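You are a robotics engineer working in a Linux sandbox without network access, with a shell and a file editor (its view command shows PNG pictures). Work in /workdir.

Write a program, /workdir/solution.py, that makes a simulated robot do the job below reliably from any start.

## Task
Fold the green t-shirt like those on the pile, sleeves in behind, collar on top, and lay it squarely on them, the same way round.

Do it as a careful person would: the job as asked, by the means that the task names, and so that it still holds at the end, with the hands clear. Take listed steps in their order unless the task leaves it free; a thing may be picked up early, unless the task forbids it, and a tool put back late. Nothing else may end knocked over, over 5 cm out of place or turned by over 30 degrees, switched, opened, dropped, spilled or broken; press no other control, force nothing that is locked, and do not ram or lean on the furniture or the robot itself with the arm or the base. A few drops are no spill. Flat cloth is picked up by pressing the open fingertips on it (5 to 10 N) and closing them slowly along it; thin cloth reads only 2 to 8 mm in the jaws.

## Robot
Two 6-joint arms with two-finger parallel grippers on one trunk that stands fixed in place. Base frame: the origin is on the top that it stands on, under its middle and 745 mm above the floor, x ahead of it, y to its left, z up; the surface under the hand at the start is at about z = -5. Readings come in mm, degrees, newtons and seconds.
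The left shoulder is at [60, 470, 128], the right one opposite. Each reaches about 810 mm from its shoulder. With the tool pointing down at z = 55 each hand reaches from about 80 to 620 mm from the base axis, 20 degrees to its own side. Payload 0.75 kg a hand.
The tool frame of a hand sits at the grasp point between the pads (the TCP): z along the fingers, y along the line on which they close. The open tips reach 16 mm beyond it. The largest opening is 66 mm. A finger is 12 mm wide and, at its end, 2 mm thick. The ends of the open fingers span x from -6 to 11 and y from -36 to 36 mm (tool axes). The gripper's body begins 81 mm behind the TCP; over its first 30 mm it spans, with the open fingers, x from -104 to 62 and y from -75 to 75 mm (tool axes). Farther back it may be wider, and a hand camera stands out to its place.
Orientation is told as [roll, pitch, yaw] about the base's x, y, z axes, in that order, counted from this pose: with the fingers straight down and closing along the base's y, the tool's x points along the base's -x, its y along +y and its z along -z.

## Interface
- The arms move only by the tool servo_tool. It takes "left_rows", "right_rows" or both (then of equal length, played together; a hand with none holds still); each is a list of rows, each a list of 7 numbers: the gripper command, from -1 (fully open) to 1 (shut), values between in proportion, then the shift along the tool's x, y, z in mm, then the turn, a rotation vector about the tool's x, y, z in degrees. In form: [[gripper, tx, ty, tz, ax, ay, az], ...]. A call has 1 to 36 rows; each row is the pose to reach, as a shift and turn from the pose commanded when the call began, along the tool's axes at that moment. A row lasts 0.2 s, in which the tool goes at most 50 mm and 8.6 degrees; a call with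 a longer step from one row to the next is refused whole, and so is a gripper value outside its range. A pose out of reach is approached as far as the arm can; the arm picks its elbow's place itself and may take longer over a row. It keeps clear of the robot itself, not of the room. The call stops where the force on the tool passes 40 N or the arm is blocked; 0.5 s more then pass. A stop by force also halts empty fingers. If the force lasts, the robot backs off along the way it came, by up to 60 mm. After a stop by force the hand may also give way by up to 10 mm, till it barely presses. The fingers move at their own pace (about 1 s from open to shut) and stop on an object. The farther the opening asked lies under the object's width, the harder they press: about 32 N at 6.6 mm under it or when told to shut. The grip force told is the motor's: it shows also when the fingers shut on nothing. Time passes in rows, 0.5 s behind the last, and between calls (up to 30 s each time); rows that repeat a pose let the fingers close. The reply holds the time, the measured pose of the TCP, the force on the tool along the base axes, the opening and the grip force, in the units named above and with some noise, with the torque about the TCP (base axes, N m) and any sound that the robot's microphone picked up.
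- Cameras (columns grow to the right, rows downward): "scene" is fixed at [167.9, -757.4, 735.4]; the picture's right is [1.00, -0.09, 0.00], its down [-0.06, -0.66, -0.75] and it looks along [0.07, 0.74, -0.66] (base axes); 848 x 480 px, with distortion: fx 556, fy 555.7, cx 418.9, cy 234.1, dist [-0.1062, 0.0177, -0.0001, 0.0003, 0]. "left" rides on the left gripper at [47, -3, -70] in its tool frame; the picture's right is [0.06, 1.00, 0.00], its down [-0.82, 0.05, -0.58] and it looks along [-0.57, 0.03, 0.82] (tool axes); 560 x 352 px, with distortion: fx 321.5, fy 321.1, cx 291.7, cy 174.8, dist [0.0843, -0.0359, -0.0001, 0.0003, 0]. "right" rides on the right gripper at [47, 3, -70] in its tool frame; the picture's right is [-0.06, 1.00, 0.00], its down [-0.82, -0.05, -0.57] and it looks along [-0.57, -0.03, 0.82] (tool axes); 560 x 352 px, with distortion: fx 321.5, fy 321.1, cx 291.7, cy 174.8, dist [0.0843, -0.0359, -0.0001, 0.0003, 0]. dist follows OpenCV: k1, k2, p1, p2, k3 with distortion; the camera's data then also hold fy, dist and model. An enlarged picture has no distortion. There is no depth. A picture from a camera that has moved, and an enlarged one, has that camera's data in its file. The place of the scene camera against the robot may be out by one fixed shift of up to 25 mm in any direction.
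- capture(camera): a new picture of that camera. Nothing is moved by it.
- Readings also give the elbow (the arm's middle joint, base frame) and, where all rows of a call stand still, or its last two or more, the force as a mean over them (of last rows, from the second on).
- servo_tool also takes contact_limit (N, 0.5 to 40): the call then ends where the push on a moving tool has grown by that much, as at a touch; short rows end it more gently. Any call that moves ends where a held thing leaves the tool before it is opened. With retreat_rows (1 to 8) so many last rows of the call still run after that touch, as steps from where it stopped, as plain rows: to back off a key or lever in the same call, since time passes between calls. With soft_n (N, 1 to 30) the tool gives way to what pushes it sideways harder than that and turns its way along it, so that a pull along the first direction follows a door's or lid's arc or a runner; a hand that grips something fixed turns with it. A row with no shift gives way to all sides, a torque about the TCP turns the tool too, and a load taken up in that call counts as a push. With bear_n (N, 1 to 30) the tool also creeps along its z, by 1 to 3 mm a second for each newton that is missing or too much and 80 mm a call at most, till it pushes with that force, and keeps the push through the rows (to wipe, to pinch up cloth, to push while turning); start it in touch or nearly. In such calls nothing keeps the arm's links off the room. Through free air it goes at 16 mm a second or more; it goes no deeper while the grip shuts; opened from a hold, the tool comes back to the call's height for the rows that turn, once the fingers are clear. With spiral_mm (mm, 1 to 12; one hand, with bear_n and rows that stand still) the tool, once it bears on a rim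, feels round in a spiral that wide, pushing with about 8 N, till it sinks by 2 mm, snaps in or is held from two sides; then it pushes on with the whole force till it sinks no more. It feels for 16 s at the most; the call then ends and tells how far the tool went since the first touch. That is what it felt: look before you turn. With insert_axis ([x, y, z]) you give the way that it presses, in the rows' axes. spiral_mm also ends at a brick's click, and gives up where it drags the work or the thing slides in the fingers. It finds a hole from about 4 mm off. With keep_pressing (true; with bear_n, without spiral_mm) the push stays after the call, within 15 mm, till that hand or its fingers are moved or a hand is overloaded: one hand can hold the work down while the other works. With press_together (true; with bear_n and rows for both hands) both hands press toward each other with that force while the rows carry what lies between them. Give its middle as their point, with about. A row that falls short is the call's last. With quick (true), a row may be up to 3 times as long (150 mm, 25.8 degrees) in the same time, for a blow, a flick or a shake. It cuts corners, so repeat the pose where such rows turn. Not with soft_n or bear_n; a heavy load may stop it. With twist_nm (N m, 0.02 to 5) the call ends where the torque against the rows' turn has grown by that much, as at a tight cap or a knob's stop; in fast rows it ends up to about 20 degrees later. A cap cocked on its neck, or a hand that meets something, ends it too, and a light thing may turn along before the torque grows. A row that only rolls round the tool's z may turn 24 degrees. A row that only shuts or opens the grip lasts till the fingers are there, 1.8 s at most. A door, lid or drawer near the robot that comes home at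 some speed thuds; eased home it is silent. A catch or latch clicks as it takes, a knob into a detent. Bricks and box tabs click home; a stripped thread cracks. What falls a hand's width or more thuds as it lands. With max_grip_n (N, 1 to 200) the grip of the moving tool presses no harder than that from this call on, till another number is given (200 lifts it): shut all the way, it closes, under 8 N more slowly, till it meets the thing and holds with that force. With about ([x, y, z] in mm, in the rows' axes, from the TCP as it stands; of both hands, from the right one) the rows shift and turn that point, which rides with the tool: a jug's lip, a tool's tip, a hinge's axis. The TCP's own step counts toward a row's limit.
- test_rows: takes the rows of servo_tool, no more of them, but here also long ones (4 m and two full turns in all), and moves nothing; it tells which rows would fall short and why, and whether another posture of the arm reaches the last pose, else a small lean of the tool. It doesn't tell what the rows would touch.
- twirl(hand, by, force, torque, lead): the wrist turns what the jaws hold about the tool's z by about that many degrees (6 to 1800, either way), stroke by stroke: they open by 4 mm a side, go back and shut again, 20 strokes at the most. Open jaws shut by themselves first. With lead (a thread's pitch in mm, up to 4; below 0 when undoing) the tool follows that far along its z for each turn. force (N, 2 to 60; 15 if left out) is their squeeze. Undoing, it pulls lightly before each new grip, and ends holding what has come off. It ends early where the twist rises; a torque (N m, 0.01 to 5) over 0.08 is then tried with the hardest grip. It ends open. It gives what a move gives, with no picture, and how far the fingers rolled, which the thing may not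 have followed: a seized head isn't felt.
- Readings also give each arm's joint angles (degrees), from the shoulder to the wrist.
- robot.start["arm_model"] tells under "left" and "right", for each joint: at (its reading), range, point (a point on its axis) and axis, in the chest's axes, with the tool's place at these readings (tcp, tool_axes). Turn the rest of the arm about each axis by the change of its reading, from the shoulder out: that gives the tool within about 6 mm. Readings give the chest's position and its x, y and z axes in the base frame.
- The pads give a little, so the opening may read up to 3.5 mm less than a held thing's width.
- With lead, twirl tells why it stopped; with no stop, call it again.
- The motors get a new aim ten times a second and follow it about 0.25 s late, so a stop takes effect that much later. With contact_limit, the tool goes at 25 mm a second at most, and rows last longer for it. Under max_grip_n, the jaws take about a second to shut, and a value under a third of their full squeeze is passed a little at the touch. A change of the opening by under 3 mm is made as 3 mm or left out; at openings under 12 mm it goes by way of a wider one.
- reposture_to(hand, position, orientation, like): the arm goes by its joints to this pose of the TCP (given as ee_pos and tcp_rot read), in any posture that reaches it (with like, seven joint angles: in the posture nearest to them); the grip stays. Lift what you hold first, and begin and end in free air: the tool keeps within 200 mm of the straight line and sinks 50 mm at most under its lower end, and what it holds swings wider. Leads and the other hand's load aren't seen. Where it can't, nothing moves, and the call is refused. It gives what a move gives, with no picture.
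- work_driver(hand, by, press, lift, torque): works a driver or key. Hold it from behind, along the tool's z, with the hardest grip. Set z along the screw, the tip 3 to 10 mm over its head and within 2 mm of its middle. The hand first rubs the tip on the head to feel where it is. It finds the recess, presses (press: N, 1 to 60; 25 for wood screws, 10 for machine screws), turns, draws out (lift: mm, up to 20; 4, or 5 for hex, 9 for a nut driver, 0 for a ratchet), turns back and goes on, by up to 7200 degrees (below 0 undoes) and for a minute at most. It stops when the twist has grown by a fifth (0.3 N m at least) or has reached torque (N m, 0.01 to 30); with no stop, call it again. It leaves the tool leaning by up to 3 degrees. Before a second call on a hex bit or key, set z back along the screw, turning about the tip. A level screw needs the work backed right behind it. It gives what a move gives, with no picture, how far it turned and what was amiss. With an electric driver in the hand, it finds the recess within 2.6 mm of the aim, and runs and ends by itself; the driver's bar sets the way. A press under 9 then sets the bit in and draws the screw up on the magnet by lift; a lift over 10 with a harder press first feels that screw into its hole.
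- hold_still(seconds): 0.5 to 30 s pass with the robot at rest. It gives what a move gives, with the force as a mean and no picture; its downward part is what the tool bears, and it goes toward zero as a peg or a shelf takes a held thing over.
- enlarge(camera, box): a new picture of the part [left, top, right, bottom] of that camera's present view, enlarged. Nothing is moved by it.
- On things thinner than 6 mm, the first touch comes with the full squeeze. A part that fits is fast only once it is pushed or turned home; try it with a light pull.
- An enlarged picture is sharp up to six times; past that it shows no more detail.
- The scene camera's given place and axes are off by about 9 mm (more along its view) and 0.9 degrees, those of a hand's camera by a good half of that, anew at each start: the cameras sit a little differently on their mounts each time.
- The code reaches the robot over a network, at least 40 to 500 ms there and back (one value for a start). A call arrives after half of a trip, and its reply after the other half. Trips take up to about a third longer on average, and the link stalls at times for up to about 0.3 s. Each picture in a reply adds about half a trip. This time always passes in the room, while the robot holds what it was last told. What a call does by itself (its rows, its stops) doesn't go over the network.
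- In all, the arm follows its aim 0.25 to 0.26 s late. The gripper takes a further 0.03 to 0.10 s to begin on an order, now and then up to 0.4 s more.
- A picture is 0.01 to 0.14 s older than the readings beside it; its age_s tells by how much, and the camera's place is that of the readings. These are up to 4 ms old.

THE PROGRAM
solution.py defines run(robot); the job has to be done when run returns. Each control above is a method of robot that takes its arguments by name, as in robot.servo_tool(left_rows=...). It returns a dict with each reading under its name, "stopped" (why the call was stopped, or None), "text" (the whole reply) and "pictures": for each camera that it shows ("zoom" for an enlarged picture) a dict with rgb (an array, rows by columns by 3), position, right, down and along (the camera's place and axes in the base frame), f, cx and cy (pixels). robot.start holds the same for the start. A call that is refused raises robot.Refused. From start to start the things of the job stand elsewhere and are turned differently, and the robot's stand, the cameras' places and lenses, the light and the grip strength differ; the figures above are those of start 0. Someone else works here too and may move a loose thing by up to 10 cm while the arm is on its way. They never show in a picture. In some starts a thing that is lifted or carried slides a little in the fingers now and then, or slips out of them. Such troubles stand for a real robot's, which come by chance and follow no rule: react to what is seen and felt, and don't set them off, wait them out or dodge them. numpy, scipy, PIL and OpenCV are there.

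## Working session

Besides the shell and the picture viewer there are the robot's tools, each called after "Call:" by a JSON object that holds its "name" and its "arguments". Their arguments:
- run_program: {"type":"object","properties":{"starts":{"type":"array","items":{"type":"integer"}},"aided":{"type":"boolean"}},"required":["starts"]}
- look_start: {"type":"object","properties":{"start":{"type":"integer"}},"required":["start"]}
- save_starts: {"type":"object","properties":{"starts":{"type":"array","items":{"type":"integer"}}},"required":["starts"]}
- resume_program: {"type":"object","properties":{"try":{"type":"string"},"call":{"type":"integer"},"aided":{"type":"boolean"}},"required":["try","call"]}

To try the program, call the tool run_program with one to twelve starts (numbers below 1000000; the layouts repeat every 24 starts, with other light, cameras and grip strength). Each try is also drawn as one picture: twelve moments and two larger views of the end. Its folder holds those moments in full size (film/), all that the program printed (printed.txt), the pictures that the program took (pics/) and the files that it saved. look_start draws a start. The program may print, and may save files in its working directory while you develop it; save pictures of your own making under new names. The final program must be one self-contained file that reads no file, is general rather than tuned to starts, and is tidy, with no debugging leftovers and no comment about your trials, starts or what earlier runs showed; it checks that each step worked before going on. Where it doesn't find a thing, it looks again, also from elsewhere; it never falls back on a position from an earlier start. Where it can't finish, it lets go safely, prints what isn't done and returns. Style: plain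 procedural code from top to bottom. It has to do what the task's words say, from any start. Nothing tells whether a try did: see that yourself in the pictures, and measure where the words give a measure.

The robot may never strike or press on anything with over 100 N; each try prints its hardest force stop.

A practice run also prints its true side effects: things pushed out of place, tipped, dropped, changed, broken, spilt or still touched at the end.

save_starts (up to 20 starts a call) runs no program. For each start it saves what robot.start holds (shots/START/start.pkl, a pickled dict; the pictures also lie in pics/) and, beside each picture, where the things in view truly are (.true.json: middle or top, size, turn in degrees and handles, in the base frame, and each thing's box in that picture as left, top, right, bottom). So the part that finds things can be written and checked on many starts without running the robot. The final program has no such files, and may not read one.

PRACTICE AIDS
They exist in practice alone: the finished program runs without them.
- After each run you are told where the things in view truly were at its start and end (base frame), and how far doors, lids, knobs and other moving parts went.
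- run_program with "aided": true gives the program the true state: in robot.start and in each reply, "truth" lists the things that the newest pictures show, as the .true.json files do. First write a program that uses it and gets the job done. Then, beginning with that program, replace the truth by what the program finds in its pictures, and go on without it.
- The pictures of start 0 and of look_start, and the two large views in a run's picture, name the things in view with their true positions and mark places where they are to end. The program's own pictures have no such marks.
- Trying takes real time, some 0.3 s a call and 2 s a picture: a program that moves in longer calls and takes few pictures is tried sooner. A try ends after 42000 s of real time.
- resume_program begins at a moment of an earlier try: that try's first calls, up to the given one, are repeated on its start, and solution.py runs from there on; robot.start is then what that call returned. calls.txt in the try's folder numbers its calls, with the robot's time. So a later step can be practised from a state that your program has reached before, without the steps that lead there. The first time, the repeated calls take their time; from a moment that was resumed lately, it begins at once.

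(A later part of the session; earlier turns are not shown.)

```bash
cd /workdir; cat src/i_fold.py; cat src/f_carry.py
```

```text
# ---------------------------------------------------------------- folding
# The ways of the hands (ahead, height) in the two folds.

SIDES_WAYS = np.array([[(-37, 330), (-140, 220), (-184, 166), (-96, 100), (-32, 42), (0, 16)],
                       [(-55, 330), (-158, 220), (-188, 166), (-98, 100), (-32, 42), (0, 16)]])
HALF_WAY = [(0, 40), (-170, 168), (-160, 168), (-80, 168), (-5, 110), (65, 28), (110, 20)]
HALF_PACES = (30, 55, 20, 45, 55, 55, 40)


def extent(shirt, origin, angle, y=0.0, band=8.0):
    """From where to where the shirt reaches along a line that runs at y beside an axis."""
    local = seen_from(GRID[shirt["mask"]], origin, angle)
    along = local[np.abs(local[:, 1] - y) <= band, 0]
    return np.array([along.min(), along.max()]) if len(along) else np.zeros(2)


def sides_at(shirt, origin, angle, x):
    """From where to where the shirt reaches across an axis."""
    return extent(shirt, origin, angle + 90, -x)


def box(rear, front, half_width):
    return np.array([(front, half_width), (rear, half_width), (rear, -half_width), (front, -half_width)])


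def ideal(origin, angle, bottom):
    """The measures of a shirt whose sides are folded in just as they should be."""
    return {"origin": origin, "angle": angle, "bottom": bottom, "top": COLLAR[0] - EGGS[0], "sides": lambda x: np.array([-88, 88])}


def moved_by(plan, origin, angle):
    """Where a plan for two hands takes a place and a bearing on the cloth."""
    poses = np.mean(list(plan["poses"].values()), axis=0)
    turn = poses[-1, 3] - poses[0, 3]
    return placed(origin - poses[0, :2], poses[-1, :2], turn), angle + turn


def fold_sides(shirt):
    """A plan to fold both sides behind a shirt that lies flat and face up.

    The hands lift it by the line of one fold, so that this side falls behind. They lay down the other sleeve and
    side, then go back over them with the front.
    """
    origin, angle = shirt["eggs"]
    hem = sides_at(shirt, origin, angle, -200)
    angle -= np.degrees(hem.mean() / 200) * (0.8 if np.ptp(hem) > 295 else 0.3)

    def later(put):
        return sum(ease_for_both(put((-15, y)), put((-145, y)), [90]) for y in (-60, 60)) / 4

    def flaw(plan):
        strip = moved_by(plan, origin, angle)
        half = plan["twist"] < 45 and fold_in_half(ideal(*strip, -EGGS[0]))
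        onto = half and lift_onto_pile(ideal(*moved_by(half, *strip), COLLAR[0] - EGGS[0] - TOP_LENGTH))
        return sum(max(step["twist"] - 25, 0) + step["off"] / 4 for step in (plan, half, onto)) if onto else np.inf

    plans = []
    for side in (1, -1):
        ys = side * SIDE_FOLD[:, 1]
        bottom, top = (extent(shirt, origin, angle, y, 4)[end] for end, y in enumerate(ys))
        log("CHORD", side, bottom, top, hem)  #DBG
        if bottom < -240 and 126 < top < 172 and (side * hem).max() > 125:
            grasps = [grasp_at(placed(point, origin, angle), angle + 90) for point in zip((bottom + 16, top - 16), ys)]
            plans.append(hang_by_two(grasps, top - bottom - 30, box(-175, 20, 220), SIDES_WAYS, later, [side], 35, flaw))
    return best_of(plans)


def measure(shirt):
    """The middle line of a shirt whose sides are folded in, with its ends and its width. None if it is not neat."""
    if not shirt["eggs"] or shirt["area"] > 95000:
        return None
    origin, angle = shirt["eggs"]
    bottom, top = extent(shirt, origin, angle, 0, 70)
    places = np.linspace(max(bottom + 25, -190), 115, 12)
    edges = np.array([sides_at(shirt, origin, angle, x) for x in places])
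    slope, offset = np.polyfit(places, edges.mean(axis=1), 1)
    widths = np.ptp(edges, axis=1)
    log("MEASURE", round(bottom), round(top), "offset", np.array([offset, offset + 150 * slope]), widths.round())  #DBG
    if top < 140 or max(abs(offset), abs(offset + 150 * slope)) > 30 or np.abs(widths - (170 if bottom < -150 else 190)).max() > (30 if bottom < -150 else 45):
        return None
    origin, angle = placed((0, offset), origin, angle), angle + np.degrees(slope)
    return {"origin": origin, "angle": angle, "bottom": bottom, "top": top, "sides": lambda x: sides_at(shirt, origin, angle, x)}


def fold_in_half(strip):
    """A plan to lift the strip by the line of its last fold, draw the hem under it and lay it back on top."""
    origin, angle, x = strip["origin"], strip["angle"], strip["top"] - TOP_LENGTH
    ys = strip["sides"](x) + (24, -24)
    grasps = [grasp_at(placed((x, y), origin, angle), angle, 15, 44, 2, placed((0, -30 * np.sign(y)), 0, angle), choices=8)
              for y in ys]
    stops = [stops_on(HALF_WAY, grasp["place"], angle + 180) for grasp in grasps]
    plans = [plan_carry(dict(zip(hands, grasps)), dict(zip(hands, stops)), HALF_PACES) for hands in (HANDS, HANDS[::-1])]
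    plan = min(filter(None, plans), key=lambda plan: plan["twist"] + plan["off"] / 2 - 30 * arms_apart(plan["carry"], 25), default=None)
    return plan and dict(plan, middle=placed((x + 100 - HALF_WAY[-1][0], 0), origin, angle))


# ---------------------------------------------------------------- onto the pile

HOLD = 72.0  # from the points of the collar to where the hands take the sides
PILE_WAY = [(-140, 225), (-138, 190), (-72, 145), (-20, 90), (0, 56)]


def lift_onto_pile(packet):
    """A plan to take the folded shirt by its sides under the shoulders and to lay it on the pile, the fold first."""
    origin, angle, x = packet["origin"], packet["angle"], packet["top"] - HOLD
    ys = packet["sides"](x) + (14, -14)
    places = placed([(x, y) for y in ys], origin, angle)
    grasps = [grasp_at(place, angle + inward, 15, 58, 2, tilts=(15, 5, 25), choices=24) for place, inward in zip(places, (90, -90))]
    turn, top = wrap(world["pile"][1] - angle), PILE_WAY[0][1]
    for shift, (ahead, detour) in itertools.product((0, -9, 9), ((-120, 0), (0, 0), (-120, 100), (90, 45))):
        ends = placed([(x - (packet["bottom"] + packet["top"] - 8) / 2, y + shift) for y in ys], *world["pile"])
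        over = ends + ahead * heading(world["pile"][1])
        halfway = placed(places - places.mean(axis=0), (places + over).mean(axis=0) / 2 + (detour, 0), turn / 2)
        stops = [stops_on([(0, 45), (-25, 135), (-35, top)], places[i], angle) + [(*halfway[i], top, turn / 2), (*over[i], top, turn)]
                 + stops_on(PILE_WAY, ends[i], world["pile"][1], turn) for i in (0, 1)]
        hands = HANDS if ends[0, 1] > ends[1, 1] else HANDS[::-1]
        stops = dict(zip(hands, stops))
        plan = passes_mast(stops, 100) and plan_carry(dict(zip(hands, grasps)), stops, (30, 45, 45, 50, 50, 40, 20, 35, 35, 35), 6)
        if plan:
            return dict(plan, middle=world["pile"][0])
    return None


def misfit_on_pile(shirt):
    """By how much the edges of the shirt, which lay like that on the table, are off those of the pile at most."""
    pictures = see_pile([(1, 1), (-1, 1), (-0.6, 0), (-1, -1), (1, -1)])
    both = pictures and shirt_in(pictures, pile_cells(150), 55)[0]
    save_state("shirt", shirt=dict(pictures=pictures, middle=world["pile"][0])); log_fit()  #DBG
    if not (both and both["eggs"]):
        return np.inf
    outline = placed(seen_from(shirt["outline"], *shirt["eggs"]), *both["eggs"])
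    reaches = [np.r_[points.max(axis=0), -points.min(axis=0)] - np.tile(PILE_SIZE / 2, 2)
               for points in (seen_from(outline, *world["pile"]), seen_from(both["outline"], *world["pile"]))]
    log("CHECK", *reaches, seen_from(both["eggs"][0], *world["pile"]), round(wrap(both["eggs"][1] - world["pile"][1])))  #DBG
    return np.abs(reaches).max()


def off_the_pile():
    """A plan to lift the shirt off the pile again."""
    return hang_by_one(grasp_at(placed(DICE.uniform((20, -40), (70, 40)), *world["pile"]), world["pile"][1] + 180, 90))


# ---------------------------------------------------------------- pinching and carrying
# A pose is [x, y, height, line, lean x, lean y]: where the fingertips are over the table, the bearing of the
# line on which they close, and by how many degrees the fingers point away from straight down.

TIP = np.array([2.5, 0.0, 16.0])
UP = np.array([0, 0, 1.0, 0, 0, 0])
HOVER = 70.0
LEANS = np.array([(0, 0)] + [lean * heading(way) for lean in (10, 20, 30, 40, 55, 70, 85) for way in range(0, 360, 30)])


def posture(hand, pose):
    axes = rot_by(pose[..., :2:-1] * [1, -1, 0]) @ rot_z(pose[..., 3] - 90) @ DOWN
    return solve(hand, above(pose, pose[..., 2]) - axes @ TIP, axes)


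def is_clear(hand, begin, end, steps):
    """Whether the hand gets from one pose to another without touching anything or flipping its wrist."""
    q = posture(hand, np.linspace(begin, end, steps + 1))
    return (clearance(hand, q) > 8).all(axis=0) & (np.abs(np.diff(q, axis=0)) < 60).all(axis=(0, -1))


def give(hand, pose):
    """How far below the table the hand has to aim to press on it with a few newtons."""
    return norm(pose[:2] - SHOULDER[hand][:2]) / 115


def grasp_at(place, line, slack=15, opening=40, height=0, lean=(0, 0), tilts=(0,), choices=3):
    """A pinch along a line, give or take some degrees, with the fingers leaning across it as nearly as they can as asked.

    With tilts, of which the first is best, they also lean along the line, so that the rear one slides in under an edge.
    """
    return {"place": place, "line": line, "slack": slack, "opening": opening, "lean": np.array(lean), "tilts": tilts,
            "height": height + PILE_HEIGHT * over_pile(place), "choices": choices}


def pinch_poses(hand, grasp):
    """The best poses in which a hand can do a pinch, each after the degrees by which it is off what is asked."""
    if hand not in grasp:
        turn, lean, tilt, flip = np.array(list(itertools.product(
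            range(-grasp["slack"], grasp["slack"] + 1, 15), range(-40, 41, 10), grasp["tilts"], (0, 180)))).T
        line = grasp["line"] + turn
        height = grasp["height"] + arm[hand]["touch"] + np.abs(lean) / 7 + grasp["opening"] / 2 * np.sin(np.radians(tilt))
        poses = joined(grasp["place"], np.c_[height, line + flip], placed(np.c_[tilt, lean], 0, line))
        off = 1.3 * np.abs(turn) + norm(lean[:, None] * heading(line + 90) - grasp["lean"]) + np.abs(tilt - tilt[0])
        clear = is_clear(hand, poses - give(hand, poses[0]) * UP, poses + HOVER * UP, 1)
        grasp[hand] = sorted(zip(off[clear].round(), poses[clear]), key=lambda choice: choice[0])[:grasp["choices"]]
    return grasp[hand]


def poses_along(hand, pose, stops):
    """Poses for stops, or None. The hand keeps its lean against the cloth as far as its reach allows.

    A stop is (x, y, height, turn since the pinch).
    """
    stops, leans = np.array(stops)[:, None], placed(LEANS, pose[4:], pose[3])
    goals = joined(stops + (0, 0, 0, pose[3]), placed(leans, 0, stops[..., 3]))
    clear = clearance(hand, posture(hand, goals)) > 8
    poses, last = [pose], 0
    for choices, allowed in zip(goals, clear):
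        order = np.argsort(norm(LEANS * [1, 1.5]) + 0.5 * norm(LEANS - LEANS[last]))
        batches = np.split(order[allowed[order]], [4]) if clear.any(axis=1).all() else []
        last = next((i for batch in batches for i in batch[is_clear(hand, poses[-1], choices[batch], 6)]), None)
        if last is None:
            return None
        poses.append(choices[last])
    return poses


def rows_through(poses, paces, calm=0):
    """Postures, one a row, that take the hands through their poses together, or None.

    The first legs, so many as are to be calm, are smoothed over one swing of hanging cloth, so that it ends at rest.
    """
    changes = np.diff(list(poses.values()), axis=1)
    counts = np.maximum(norm(changes[..., :3]) / paces, norm(changes[..., 3:]) / (0.2 * np.array(paces) + 2)).max(axis=0)
    rows = {}
    for hand, way in poses.items():
        legs = [np.linspace(a, b, int(count) + 2)[1:] for a, b, count in zip(way, way[1:], counts)]
        if calm:
            legs[:calm] = [ndimage.uniform_filter1d(np.vstack([way[0], *legs[:calm], way[calm], way[calm]]), 5, 0, mode="nearest")]
        rows[hand] = posture(hand, np.vstack(legs))
    return rows if np.isfinite(list(rows.values())).all() and arms_apart(rows) else None


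def arms_apart(rows, margin=8):
    return len(rows) == 1 or gap(*(arm_balls(hand, rows[hand]) for hand in HANDS)).min() > margin


def from_mast(first, second):
    """How far a straight edge of cloth between two points stays from the mast."""
    return gap(joined(np.linspace(first, second, 12, axis=-2)[..., :3], [0]), MAST_BALLS)


def passes_mast(stops, level=np.inf):
    """Whether the cloth between the hands, or what hangs from it down to some level, gets past the mast on their way."""
    ways = [np.minimum(np.linspace(way[:-1], way[1:], 8), (np.inf, np.inf, level, 0)) for way in stops.values()]
    return np.all(from_mast(ways[0], ways[-1]) > np.minimum(ways[0][..., 2] / 5, 25))


def twists_in(way):
    """By how much a hand's lean against the cloth has changed at each stop."""
    return [norm(pose[4:] - placed(way[0][4:], 0, pose[3] - way[0][3])) for pose in way[1:-1]]


def plan_carry(grasps, stops, paces, calm=0):
    """How the hands pinch and carry cloth through stops, at so many mm a row to each. None if they cannot."""
    if not passes_mast(stops):
        return None
    choices = []
    for hand, grasp in grasps.items():
        away = np.add(stops[hand][-1], (0, 0, HOVER, 0))
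        ways = [(off, poses_along(hand, pose, stops[hand] + [away])) for off, pose in pinch_poses(hand, grasp)]
        choices.append([(off + np.mean(twists_in(way)) + twists_in(way)[-1], off, way, posture(hand, np.array(way)))
                        for off, way in ways if way])
        if not choices[-1]:
            return None
    for choice in sorted(itertools.product(*choices), key=lambda choice: sum(option[0] for option in choice)):
        _, offs, poses, postures = (dict(zip(grasps, column)) for column in zip(*choice))
        legs = {"carry": ({hand: way[:-1] for hand, way in poses.items()}, paces, calm),
                "away": ({hand: way[-2:] for hand, way in poses.items()}, (45,)),
                "down": ({hand: [way[0] + rise * UP for rise in (HOVER, HOVER, 9, -give(hand, way[0]))]
                          for hand, way in poses.items()}, (40, 31, 8))}
        plan = arms_apart(postures) and {name: rows_through(*leg) for name, leg in legs.items()}
        if plan and all(plan.values()):
            return dict(plan, grasps=grasps, poses=poses, off=sum(offs.values()),
                        twist=np.max([twists_in(way) for way in poses.values()]))
    return None


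def play(rows, opening, **options):
    return drive({hand: [(q, opening) for q in way] for hand, way in rows.items()}, **options)


def let_go(hands):
    """Open the fingers where they are, rise and draw the arms in."""
    play({hand: [arm[hand]["q"]] for hand in hands}, OPEN)
    for hand in hands:
        tcp, axes = tool_pose(hand, arm[hand]["q"])
        q = solve(hand, tcp + [0, 0, 40] - 30 * axes[:, 2], axes)
        if np.isfinite(q[0]) and tcp[2] < world["table"] + 100:
            play({hand: joint_steps(arm[hand]["q"], q)}, OPEN)
        tuck(hand)


def tip_height(hand):
    tcp, axes = tool_pose(hand, true_joints(hand))
    return (tcp + axes @ TIP)[2] - world["table"]


def pinch(plan, opening):
    """Set the open fingertips down on the cloth, press with a few newtons and shut them. True if all hold cloth."""
    drive({hand: [(q, opening) for q in way[1:]] for hand, way in plan["down"].items()})
    if any(tip_height(hand) > way[0][2] + 22 for hand, way in plan["poses"].items()):
        return False
    for press in (1.0, -0.5):
        rows = {}
        for hand, way in plan["poses"].items():
            q = posture(hand, way[0] + UP * (tip_height(hand) - press * give(hand, way[0]) - way[0][2]))
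            rows[hand] = [(arm[hand]["q"] if np.isnan(q[0]) else q, width) for width in (reading(hand, "width").clip(0, OPEN), SHUT)]
        if drive(rows):
            for hand, way in plan["poses"].items():
                arm[hand]["touch"] = np.clip(arm[hand]["touch"] + np.clip((tip_height(hand) - way[0][2]) / 2, -3, 1.5), -4, 10)
            return all(reading(hand, "width") > 0.6 for hand in rows)
    return False


def carry_out(plan):
    """Pinch, carry and let go. True if the cloth stayed in the fingers all the way."""
    hands = list(plan["grasps"])
    opening = max(grasp["opening"] for grasp in plan["grasps"].values())
    log("PLAN", *[f"{h[0]} {w[0]} -> {w[-2]}" for h, w in plan["poses"].items()])  #DBG
    if len(hands) == 1:
        tuck(OTHER[hands[0]])
    done = (all(go_to(hand, plan["down"][hand][0], opening, make_room=hand == hands[0]) for hand in hands)
            and pinch(plan, opening) and play(plan["carry"], SHUT, quick=True)
            and all(reading(hand, "width") > 0.3 for hand in hands))
    if done and drive({hand: [(q, 26) for q in (arm[hand]["q"], *way)] for hand, way in plan["away"].items()}, quick=True):
        for hand in hands:
            tuck(hand)
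    else:
        let_go(hands)
    log("RESULT", done)  #DBG
    return done
```

```bash
cd /workdir; cat src/g_shirt.py; cat src/a_head.py; cat dev/ideal.py
```

```text
# ---------------------------------------------------------------- seeing the shirt

BULK = 1.5e6  # the shirt's area times its thickness, however it is folded


def look_at(place, shift=(0, 0), height=500):
    """A list with a picture from over a place, by whichever hand gets there."""
    for hand in sorted(HANDS, key=lambda hand: norm(place - SHOULDER[hand][:2])):
        tuck(OTHER[hand])
        pictures = look_from(hand, above(place + shift, height), above(place), np.copysign(150, arm[hand]["q"][5]))
        if pictures:
            return pictures
    return []


def outline_of(mask):
    contours = cv2.findContours(mask.astype(np.uint8), cv2.RETR_EXTERNAL, cv2.CHAIN_APPROX_NONE)[0]
    return max(contours, key=len)[:, 0, ::-1] * CELL - EXTENT


def cloth_pixels(picture):
    """One where a picture shows green cloth or its print, zero elsewhere, and a half where it is too dark to tell."""
    green = ndimage.binary_fill_holes(greenness(picture["rgb"]) > 0.15)
    light = cv2.GaussianBlur(picture["rgb"][..., 0], (0, 0), 0.8)
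    return np.maximum(green, 0.49 * (light < 0.25 * np.percentile(light, 90))).astype(np.float32)


def from_above(pictures, height):
    """Cloth and colours on a level, each cell as it shows from most nearly overhead, and how often it shows."""
    total, weights, count = 0, 1e-12, 0
    for picture in pictures:
        if height not in picture:
            layers, shown = on_map(picture, np.dstack([np.uint8(255 * cloth_pixels(picture)), picture["rgb"]]), above(GRID, height))
            eye = camera_pose(picture)[0]
            picture[height] = layers, (shown / (1 + (norm(GRID - eye[:2]) / (0.2 * eye[2])) ** 2) ** 4).astype(np.float32)
        layers, weight = picture[height]
        total, weights, count = total + layers * weight[..., None], weights + weight, count + (weight > 0)
    layers = total / weights[..., None]
    return layers[..., 0] > 127, layers[..., 1:], count


def print_pose(printed, colours):
    """The middle of the three eggs on the shirt and the way to its collar, or None if they do not all show."""
    depth, eggs = cv2.GaussianBlur(distance_to(~printed), (0, 0), 2), []
    for _ in range(3):
        if depth.max() < 6:
            return None
        distance = norm(GRID - GRID.reshape(-1, 2)[depth.argmax()])
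        egg = printed & (distance < 20)
        red, _, blue = colours[egg].mean(axis=0)
        eggs.append((blue / red, *GRID[egg].mean(axis=0)))
        depth[distance < 28] = 0
    orange, white, blue = np.array(sorted(eggs))[:, 1:]
    if 60 < norm(blue - orange) < 100 and norm(orange + blue - 2 * white) < 22:
        return white, bearing(blue - orange) + 90
    return None


def shirt_in(pictures, where, height=4):
    """The shirt as some pictures show it in a part of the map, or None, and how many of them show each cell."""
    cloth, colours, count = from_above(pictures, height)
    mask = ndimage.binary_fill_holes(~without_specks(~largest_part(without_specks(cloth & where, 3)), 5))
    if mask.sum() * CELL ** 2 < 12000:
        return None, count
    inner = distance_to(~mask) > 6
    printed = inner & (colours[..., 0] > 1.45 * np.median(colours[inner, 0]))
    return {"mask": mask, "outline": outline_of(mask), "middle": GRID[mask].mean(axis=0), "outside": distance_to(mask),
            "area": mask.sum() * CELL ** 2, "print": GRID[printed], "eggs": print_pose(printed, colours), "light": colours[..., 1],
            "room": distance_to(~where)}, count


def see_shirt(near):
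    """Look at the shirt from several places, till all of its outline has shown twice. None if it is not on the table."""
    pictures, target, shirt = [], near, None
    for k in range(9):
        pictures += look_at(target, 70 * heading(137 * k), 520 - 40 * (k % 3))
        if not pictures:
            continue
        shirt, count = shirt_in(pictures, free_top())
        missing = world["top"] & ((shirt["outside"] < 12) & (count < 2) if shirt else (norm(GRID) < 650) & (count == 0))
        if shirt and k >= 2 and missing.sum() * CELL ** 2 < 300 * (k - 1):
            break
        target = GRID[largest_part(missing)].mean(axis=0) if missing.any() else shirt["middle"] if shirt else near
    if shirt and shirt["area"] < 80000:
        shirt = shirt_in(pictures, free_top(), round(BULK / shirt["area"] / 2))[0]
    if shirt: save_state("shirt", shirt=dict(shirt, pictures=pictures, outside=None, light=None, room=None))  #DBG
    return shirt


def see_pile(corners):
    """Pictures from over some corners of the pile."""
    return [picture for corner in corners
            for picture in look_at(world["pile"][0], placed(0.42 * PILE_SIZE * corner, 0, world["pile"][1]), 400)]


def pile_is_bare():
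    """Whether the pile's own print shows. If it does, note where the pile lies now."""
    views = []
    for corners in ([(1, 1), (-1, -1)], [(-1, 1), (0, 0), (1, -1)]):
        views += prints_near(see_pile(corners), placed((-EGGS_BELOW_MIDDLE, 0), *world["pile"]), 135)
        if len(views) > 1:
            places = np.array([[back_project(picture, eggs, height) for picture, eggs in views] for height in range(130)])
            eggs = places[places.std(axis=1).sum(axis=(1, 2)).argmin()].mean(axis=0)
            log("PILE", eggs[:, 2].mean() - world["table"], eggs[:, :2].mean(axis=0) - placed((-EGGS_BELOW_MIDDLE, 0), *world["pile"]))  #DBG
            if abs(eggs[0, 2] - world["table"] - EGG_HEIGHT) < 7:
                set_pile(eggs)
                return True
    return False


# ---------------------------------------------------------------- the shirt's pattern
# In the pattern x runs from the hem to the collar. A fold is (bearing, distance): what lies beyond that line is
# turned over. A lie is [x, y, angle] of the pattern on the table, followed by its folds.

HEM, ARMPIT, CUFF, SLEEVE_TIP, SEAM, NECK, COLLAR = HALF_PATTERN = np.array(
    [[0, 158], [243, 158], [234, 197], [315, 237], [378, 147], [411, 67], [426, 52]], float)
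MIRROR = np.array([1, -1])
PATTERN = np.vstack([HALF_PATTERN, [417, 0], HALF_PATTERN[::-1] * MIRROR])
BODY = PATTERN[np.abs(PATTERN[:, 1]) <= HEM[1]]
SHOULDERS = (NECK + SEAM) / 2 * np.array([(1, 1), MIRROR])
EGGS = np.array([263.0, 0.0])
PRINT = EGGS + ([[x, y] for x in (-15, 0, 15) for y in (-41, 0, 41)] + [[50, y] for y in (-55, -20, 20, 55)])
BEND = 14.0  # the length of cloth that a fold takes up
SIDE_FOLD = np.array([(16, 92), (388, 84)], float)  # the pinches for a side's fold
TOP_LENGTH = 228.0  # from the points of the collar to the last fold


def turned_over(points, fold):
    out = heading(fold[0])
    beyond = np.maximum(points @ out - fold[1], 0)[..., None]
    return points - (2 * beyond - np.minimum(beyond, BEND)) * out


def on_table(points, lie):
    """Where points of the pattern have got to."""
    for fold in lie[3:].reshape(-1, 2):
        points = turned_over(points, fold)
    return placed(points, lie[:2], lie[2])


def cut(polygon, beyond):
    """The part of a polygon in which a linear measure, given at its corners, is above zero."""
    corners = []
    for i in range(len(polygon)):
        if (beyond[i - 1] > 0) != (beyond[i] > 0):
            corners.append(polygon[i] + (polygon[i - 1] - polygon[i]) * beyond[i] / (beyond[i] - beyond[i - 1]))
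        if beyond[i] > 0:
            corners.append(polygon[i])
    return np.reshape(corners, (-1, 2))


def layers_of(lie, pattern=PATTERN):
    """The flat pieces between the folds, as polygons on the table."""
    layers = [pattern]
    for fold in lie[3:].reshape(-1, 2):
        pieces = [cut(layer, side * (layer @ heading(fold[0]) - fold[1] - bend))
                  for side, bend in ((-1, 0), (1, BEND)) for layer in layers]
        layers = [turned_over(piece, fold) for piece in pieces if len(piece)]
    return [placed(layer, lie[:2], lie[2]).astype(np.float32) for layer in layers]


def inside(polygon, points):
    return np.array([cv2.pointPolygonTest(polygon, point, True) for point in np.reshape(points, (-1, 2)).tolist()])


def rim_of(polygon, step):
    return np.vstack([np.linspace(a, b, int(norm(b - a) / step) + 1, endpoint=False)
                      for a, b in zip(polygon, np.roll(polygon, -1, axis=0))])


def refined(shirt, lie, sleeves=1.0):
    """The lie near a given one that fits the shirt's outline best, and by how much it misses on average.

    Cloth that is missing from the sleeves counts with the weight given, and cloth beyond the bare table very little.
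    """
    outline, rim = shirt["outline"][::len(shirt["outline"]) // 90], rim_of(PATTERN, 35)
    outline, outside = outline[at(shirt["room"], outline) > 6], np.minimum(shirt["outside"], shirt["room"] + shirt["outside"] / 8)
    weights = np.where(np.abs(rim[:, 1]) > HEM[1], sleeves, 1.0)

    def misfit(x):
        whole, body = (np.max([inside(layer, outline) for layer in layers_of(x, part)], axis=0) for part in (PATTERN, BODY))
        beyond = ndimage.map_coordinates(outside, (on_table(rim, x).T + EXTENT) / CELL, float, order=1)
        return np.r_[sleeves * whole + (1 - sleeves) * np.clip(0, body, whole), weights * beyond, 0.01 * (x - lie)]

    fit = least_squares(lambda x: misfit(lie + x - 1000), np.full(len(lie), 1000.0), diff_step=2e-4, loss="soft_l1",
                        f_scale=4, max_nfev=25, ftol=1e-3)
    return lie + fit.x - 1000, np.abs(fit.fun[:-len(lie)]).sum() / len(outline)


def profile(points, middle):
    """How far points reach from a middle in 72 directions."""
    return ((points - middle) @ np.array([heading(angle) for angle in range(0, 360, 5)]).T).max(axis=0)


def fit_one_fold(shirt):
    """The lie with one fold that explains the shirt's outline best, and by how much it misses."""
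    def middle(points):
        moments = cv2.moments(cv2.convexHull(points.astype(np.float32)))
        return np.array([moments["m10"], moments["m01"]]) / moments["m00"]

    seen, guesses = profile(shirt["outline"], middle(shirt["outline"])), []
    for angle, depth in itertools.product(range(0, 360, 10), range(0, 260, 25)):
        fold = [angle, (PATTERN @ heading(angle)).max() - depth]
        corners = np.vstack(layers_of(np.r_[0, 0, 0, fold]))
        own = profile(corners, middle(corners))
        errors = [norm(np.roll(own, k) - seen) for k in range(72)]
        turn = 5 * np.argmin(errors)
        guesses.append((min(errors), np.r_[placed(-middle(corners), middle(shirt["outline"]), turn), turn, fold]))
    tried = []
    for _, lie in sorted(guesses, key=lambda guess: guess[0]):
        if len(tried) < 14 and all(np.abs(wrap(lie[2:4] - other[2:4])).max() > 22 for other in tried):
            tried.append(lie)
    return min((refined(shirt, lie) for lie in tried), key=lambda fit: fit[1])


def recognise(shirt):
    """The lie, flat or with one fold, that explains the outline. None if there is none, or if the print tells it."""
    if shirt["area"] > 113000:
        if shirt["eggs"]:
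            return None
        lie, miss = min((refined(shirt, np.r_[placed((-215, 0), shirt["middle"], turn), turn], 0.1)
                         for turn in range(0, 360, 45)), key=lambda fit: fit[1])
        log("FIT flat", lie, miss)  #DBG
        if miss < 14:
            return lie
    if shirt["area"] > 78000:
        lie, miss = fit_one_fold(shirt)
        log("FIT", lie, miss)  #DBG
        if miss < 11:
            return lie
    return None


def corners_of(shirt):
    return cv2.approxPolyDP(cv2.convexHull(shirt["outline"].astype(np.float32)), 6, True)[:, 0].astype(float)


def find_hem(shirt):
    """The ends of the straight edge that looks most like the hem, or None."""
    found = []
    for ends in map(np.array, itertools.permutations(corners_of(shirt), 2)):
        length, edge = norm(ends[1] - ends[0]), np.linspace(*ends, 15)
        x, y = seen_from(shirt["outline"], edge[7], bearing(ends[1] - ends[0])).T
        bend = max(-y.min(), at(shirt["outside"], edge).max())
        if 235 < length < 335 and bend < 24:
            blunt = max(np.abs(x[y < 70]).max() - length / 2 - 10, 0)
            near_print = max(190 - np.median(norm(shirt["print"] - edge[7])), 0) if len(shirt["print"]) > 60 else 0
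            found.append((abs(length - 305) / 2 + bend + blunt + near_print, ends))
    doubt, ends = min(found, key=lambda item: item[0], default=(np.inf, None))
    DBG["doubt"] = doubt  #DBG
    return ends if doubt < 50 else None


def lies_face_up(shirt, lie):
    """Whether the front is uppermost in the part of the shirt that is not turned over."""
    spots = on_table(PRINT, lie)
    shows = np.array([(norm(shirt["print"] - spot) < 20).sum() > 12 for spot in spots])
    layers = layers_of(lie)
    if len(layers) == 1:
        return shows.mean() > 0.3
    light = np.log(shirt["light"] + 5).astype(np.float32)
    creases = cv2.dilate(cv2.morphologyEx(light, cv2.MORPH_BLACKHAT, np.ones((7, 7))), np.ones((11, 11)))
    turned = PRINT @ heading(lie[3]) > lie[4]
    scores = {}
    for top in (0, 1):
        rim = rim_of(layers[top], 8)
        rim = rim[inside(layers[1 - top], rim) > 20]
        open_to_view = (turned == top) | (inside(layers[top], spots) < 0)
        for up in (False, True):
            expected = open_to_view & (turned != up)
            scores[up, top] = (10 * np.median(at(creases, rim)) if len(rim) else 0) - (expected != shows).sum()
    log("face", scores)  #DBG
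    return max(scores, key=scores.get)[0]


"""Spread out the crumpled green t-shirt, fold it like those on the pile and lay it on them.

Lengths are in mm and angles in degrees. Places are in the base frame.
"""
import itertools

import cv2
import numpy as np
from scipy import ndimage
from scipy.optimize import least_squares
from scipy.spatial import cKDTree
from scipy.spatial.transform import Rotation

HANDS = ("left", "right")
SIDE = {"left": 1.0, "right": -1.0}
OTHER = {"left": "right", "right": "left"}
DICE = np.random.default_rng(1)


class Trouble(Exception):
    """A step could not be done."""


# ---------------------------------------------------------------- geometry
# These functions, and those of the arm model, also take whole arrays of angles, points or postures.

def heading(angle):
    radians = np.radians(angle).T
    return np.array([np.cos(radians), np.sin(radians)]).T


def bearing(v):
    return np.degrees(np.arctan2(v[..., 1], v[..., 0]))


def wrap(angle):
    return (angle + 180) % 360 - 180


def rot_z(angle):
    c, s = heading(angle).T
    return np.array([[c, s, 0 * c], [-s, c, 0 * c], [0 * c, 0 * c, 1 + 0 * c]]).T


def rot_y(angle):
    return np.roll(rot_z(angle), (-1, -1), axis=(-1, -2))


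def rot_by(vector):
    return Rotation.from_rotvec(np.reshape(vector, (-1, 3)), degrees=True).as_matrix().reshape(*np.shape(vector), 3)


def inverse(matrix):
    return matrix.swapaxes(-1, -2)


def turn_of(matrix):
    return Rotation.from_matrix(matrix).as_rotvec(degrees=True)


def norm(v):
    return np.sqrt(np.einsum("...i,...i", v, v))


def unit(v):
    return v / np.maximum(norm(v), 1e-9)[..., None]


def placed(points, origin, angle):
    """Points of a flat shape that is turned by an angle and put at a place."""
    points = np.asarray(points, float)
    return origin + points[..., :1] * heading(angle) + points[..., 1:] * heading(angle + 90)


def seen_from(points, origin, angle):
    """The reverse of placed."""
    return placed(np.subtract(points, origin), 0, -angle)


def joined(*parts):
    """Arrays side by side along their last axis, each repeated as needed along the others."""
    shape = np.broadcast_shapes(*(np.shape(part)[:-1] for part in parts))
    return np.concatenate([np.broadcast_to(part, shape + np.shape(part)[-1:]) for part in parts], axis=-1)


# ideal.py worlds(3,12,..|all) reps [v] : plans the whole job on idealised cloth; draws the last chain of each world if v
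__name__='x'; exec(open('/workdir/dev/rev.py').read())
import collections, multiprocessing as mp
def load(k):
    if os.path.exists(f'/workdir/cache/world{k}.pkw'): loadw(k)
    else:
        d=sorted(f for f in glob.glob(f'/workdir/runs/*_start{k}') if glob.glob(f+'/state_*_shirt.pkz'))[-1].split('/')[-1]; state(d,'shirt',0); o=world['obstacles']
        if int(d[:3])<33: o['things']=(np.maximum(o['things'][0]-22,0),150)
        o['pile']=distance_to(pile_cells(0)),48
    for key in [k for k in world if isinstance(k,tuple)]: del world[key]
def mk(polys,eggs=None):
    m=np.zeros(GRID.shape[:2],np.uint8)
    for p in polys: cv2.fillPoly(m,[((np.array(p)[:,::-1]+EXTENT)/CELL).astype(np.int32)],1)
    m=largest_part((m>0)&SEEN())
    return dict(mask=m,outline=outline_of(m),middle=GRID[m].mean(0),outside=distance_to(m),room=distance_to(~SEEN()),area=m.sum()*4,eggs=eggs,print=np.tile(eggs[0],(99,1)) if eggs else np.zeros((0,2)))
SEEN=getattr(sol,'in_sight',free_top)
_lf=sol.lay_flat
def lf(grasps,pair,side,spare):
    p=_lf(grasps,pair,side,spare); return p and dict(p,pair=pair,side=side)
sol.lay_flat=lf; S={}; sol.lies_face_up=lambda s,l:S['up']
def rec(sh):
    if S.get('lie') is None or sh['area']>113000 and sh['eggs']: return None
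    lie,miss=refined(sh,S['lie'],1 if len(S['lie'])>3 else .1); return lie if miss<6 else None
sol.recognise=rec; sol.find_hem=lambda sh:None
def from_lie(): l=S['lie']; return mk(layers_of(l),(on_table(EGGS,l),l[2]) if S['up'] and len(l)==3 else None)
def fit2(a,b): t=bearing(b[0]-b[1])-bearing(a[0]-a[1]); return placed(-a.mean(0),b.mean(0),t),t
def chain_(k,seed,ims=None):
    R=np.random.default_rng(seed); S.clear(); pl=world['pile']; c=np.array([100,-190*np.sign(pl[0][1])])
    sh=mk([c+90*heading(np.arange(0,360,30)+seed)]); last={}; names=[]; out=[]
    while len(names)<9:
        t=time.time(); L=[]; sol.log=lambda *a:L.append(' '.join(map(str,a))); WHY.clear()
        try: name,p=sol.next_step(sh,last,names)
        except Trouble: name,p='NONE',None
        out.append(f"{name.split()[0]}{len(p['grasps']) if name=='stretch' else ''}({round(p['twist']) if p else ''},{round(p.get('score',0)) if p else ''},{time.time()-t:.0f}s)")
        if ims is not None:
            im,px=mapim(); cv2.polylines(im,[np.array([px(q) for q in sh['outline']])],True,(0,90,0),3)
            for h,w in p['poses'].items() if p else (): col=(255,0,255) if h=='left' else (255,128,0); cv2.polylines(im,[np.array([px(q) for q in w])],False,col,3); cv2.circle(im,px(w[0]),7,col,-1)
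            ims.append((im[140:640,200:700],f'{k} {name}'))
        if not p or names and (name=='shake' or len(p['grasps'])==1): return out+['FAILED',str(dict(WHY.most_common(9))).replace("'","")]+[l for l in L if l[:4] in('OPTI','CHOR')]
        names.append(name); last=dict(p,name=name); a,b=(np.array([w[i][:2] for w in p['poses'].values()]) for i in (0,-1)); b=b+R.normal(0,5,b.shape)
        if name=='shake': sh=mk([placed([(10,20),(-380,90),(-480,0),(-380,-90),(10,-20)],b[0],p['trail'])]); continue
        if name=='onto the pile': return out
        if name in('stretch','again'):
            if name=='stretch': S.update(up=R.random()<.5); first=R.integers(2)
            else: m0=np.sign(S['lie'][3]); first=int(norm(a-on_table(HEM*[1,-m0],S['lie'])).argmin())
            for m in (1,-1):
                ch=np.array([HEM,SLEEVE_TIP*MIRROR])*[1,m]; o,t=fit2(ch,b[[first,1-first]]); n=wrap(bearing(ch[1]-ch[0])-90*m)
                if (placed(EGGS,o,t)-b.mean(0))@(p['middle']-b.mean(0))>0: break
            if name=='again' and np.sign(n)!=m0: S['up']=not S['up']
            S['lie']=np.r_[o,t,n,ch[0]@heading(n)]; sh=from_lie()
        elif 'pair' in p:
            t=bearing(b[0]-b[1])-90; t+=180*(heading(t)@(b.mean(0)-p['middle'])<0); t-=bearing(p['pair'][0]-p['pair'][1])-90
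            S.update(lie=np.r_[placed(-p['pair'].mean(0),b.mean(0),t),t],up=S['up']==(p['side']>0)); sh=from_lie()
        else:
            o,t=fit2(a,b); e=placed(sh['eggs'][0],o,t),sh['eggs'][1]+t; S['lie']=None
            sh=mk([placed(box(-263 if name=='sides in' else -66,160,88 if name=='sides in' else 95),*e)],e)
    return out+['LONG']
exec(open('/workdir/dev/why.py').read())
def job(k):
    load(k); ims=[] if len(sys.argv)>3 else None; r=[chain_(k,s,ims) for s in eval(sys.argv[2])]
    for o in r: print(k,*o,flush=True)
    return ims
if len(sys.argv)>2:
    K=[3,12,15,18,24,25,30,32,34,35,38,40,41,44,46,47,0,1,2,4,5,6,7,9,13,19,21] if sys.argv[1]=='all' else eval(sys.argv[1]+',')
    if len(sys.argv)>3: I=sum(map(job,K),[]); show([i[0] for i in I],7,250,[i[1] for i in I])
    else:
        for i in (0,1):
            if os.fork()==0: list(map(job,K[i::2])); os._exit(0)
        os.wait(); os.wait()
```

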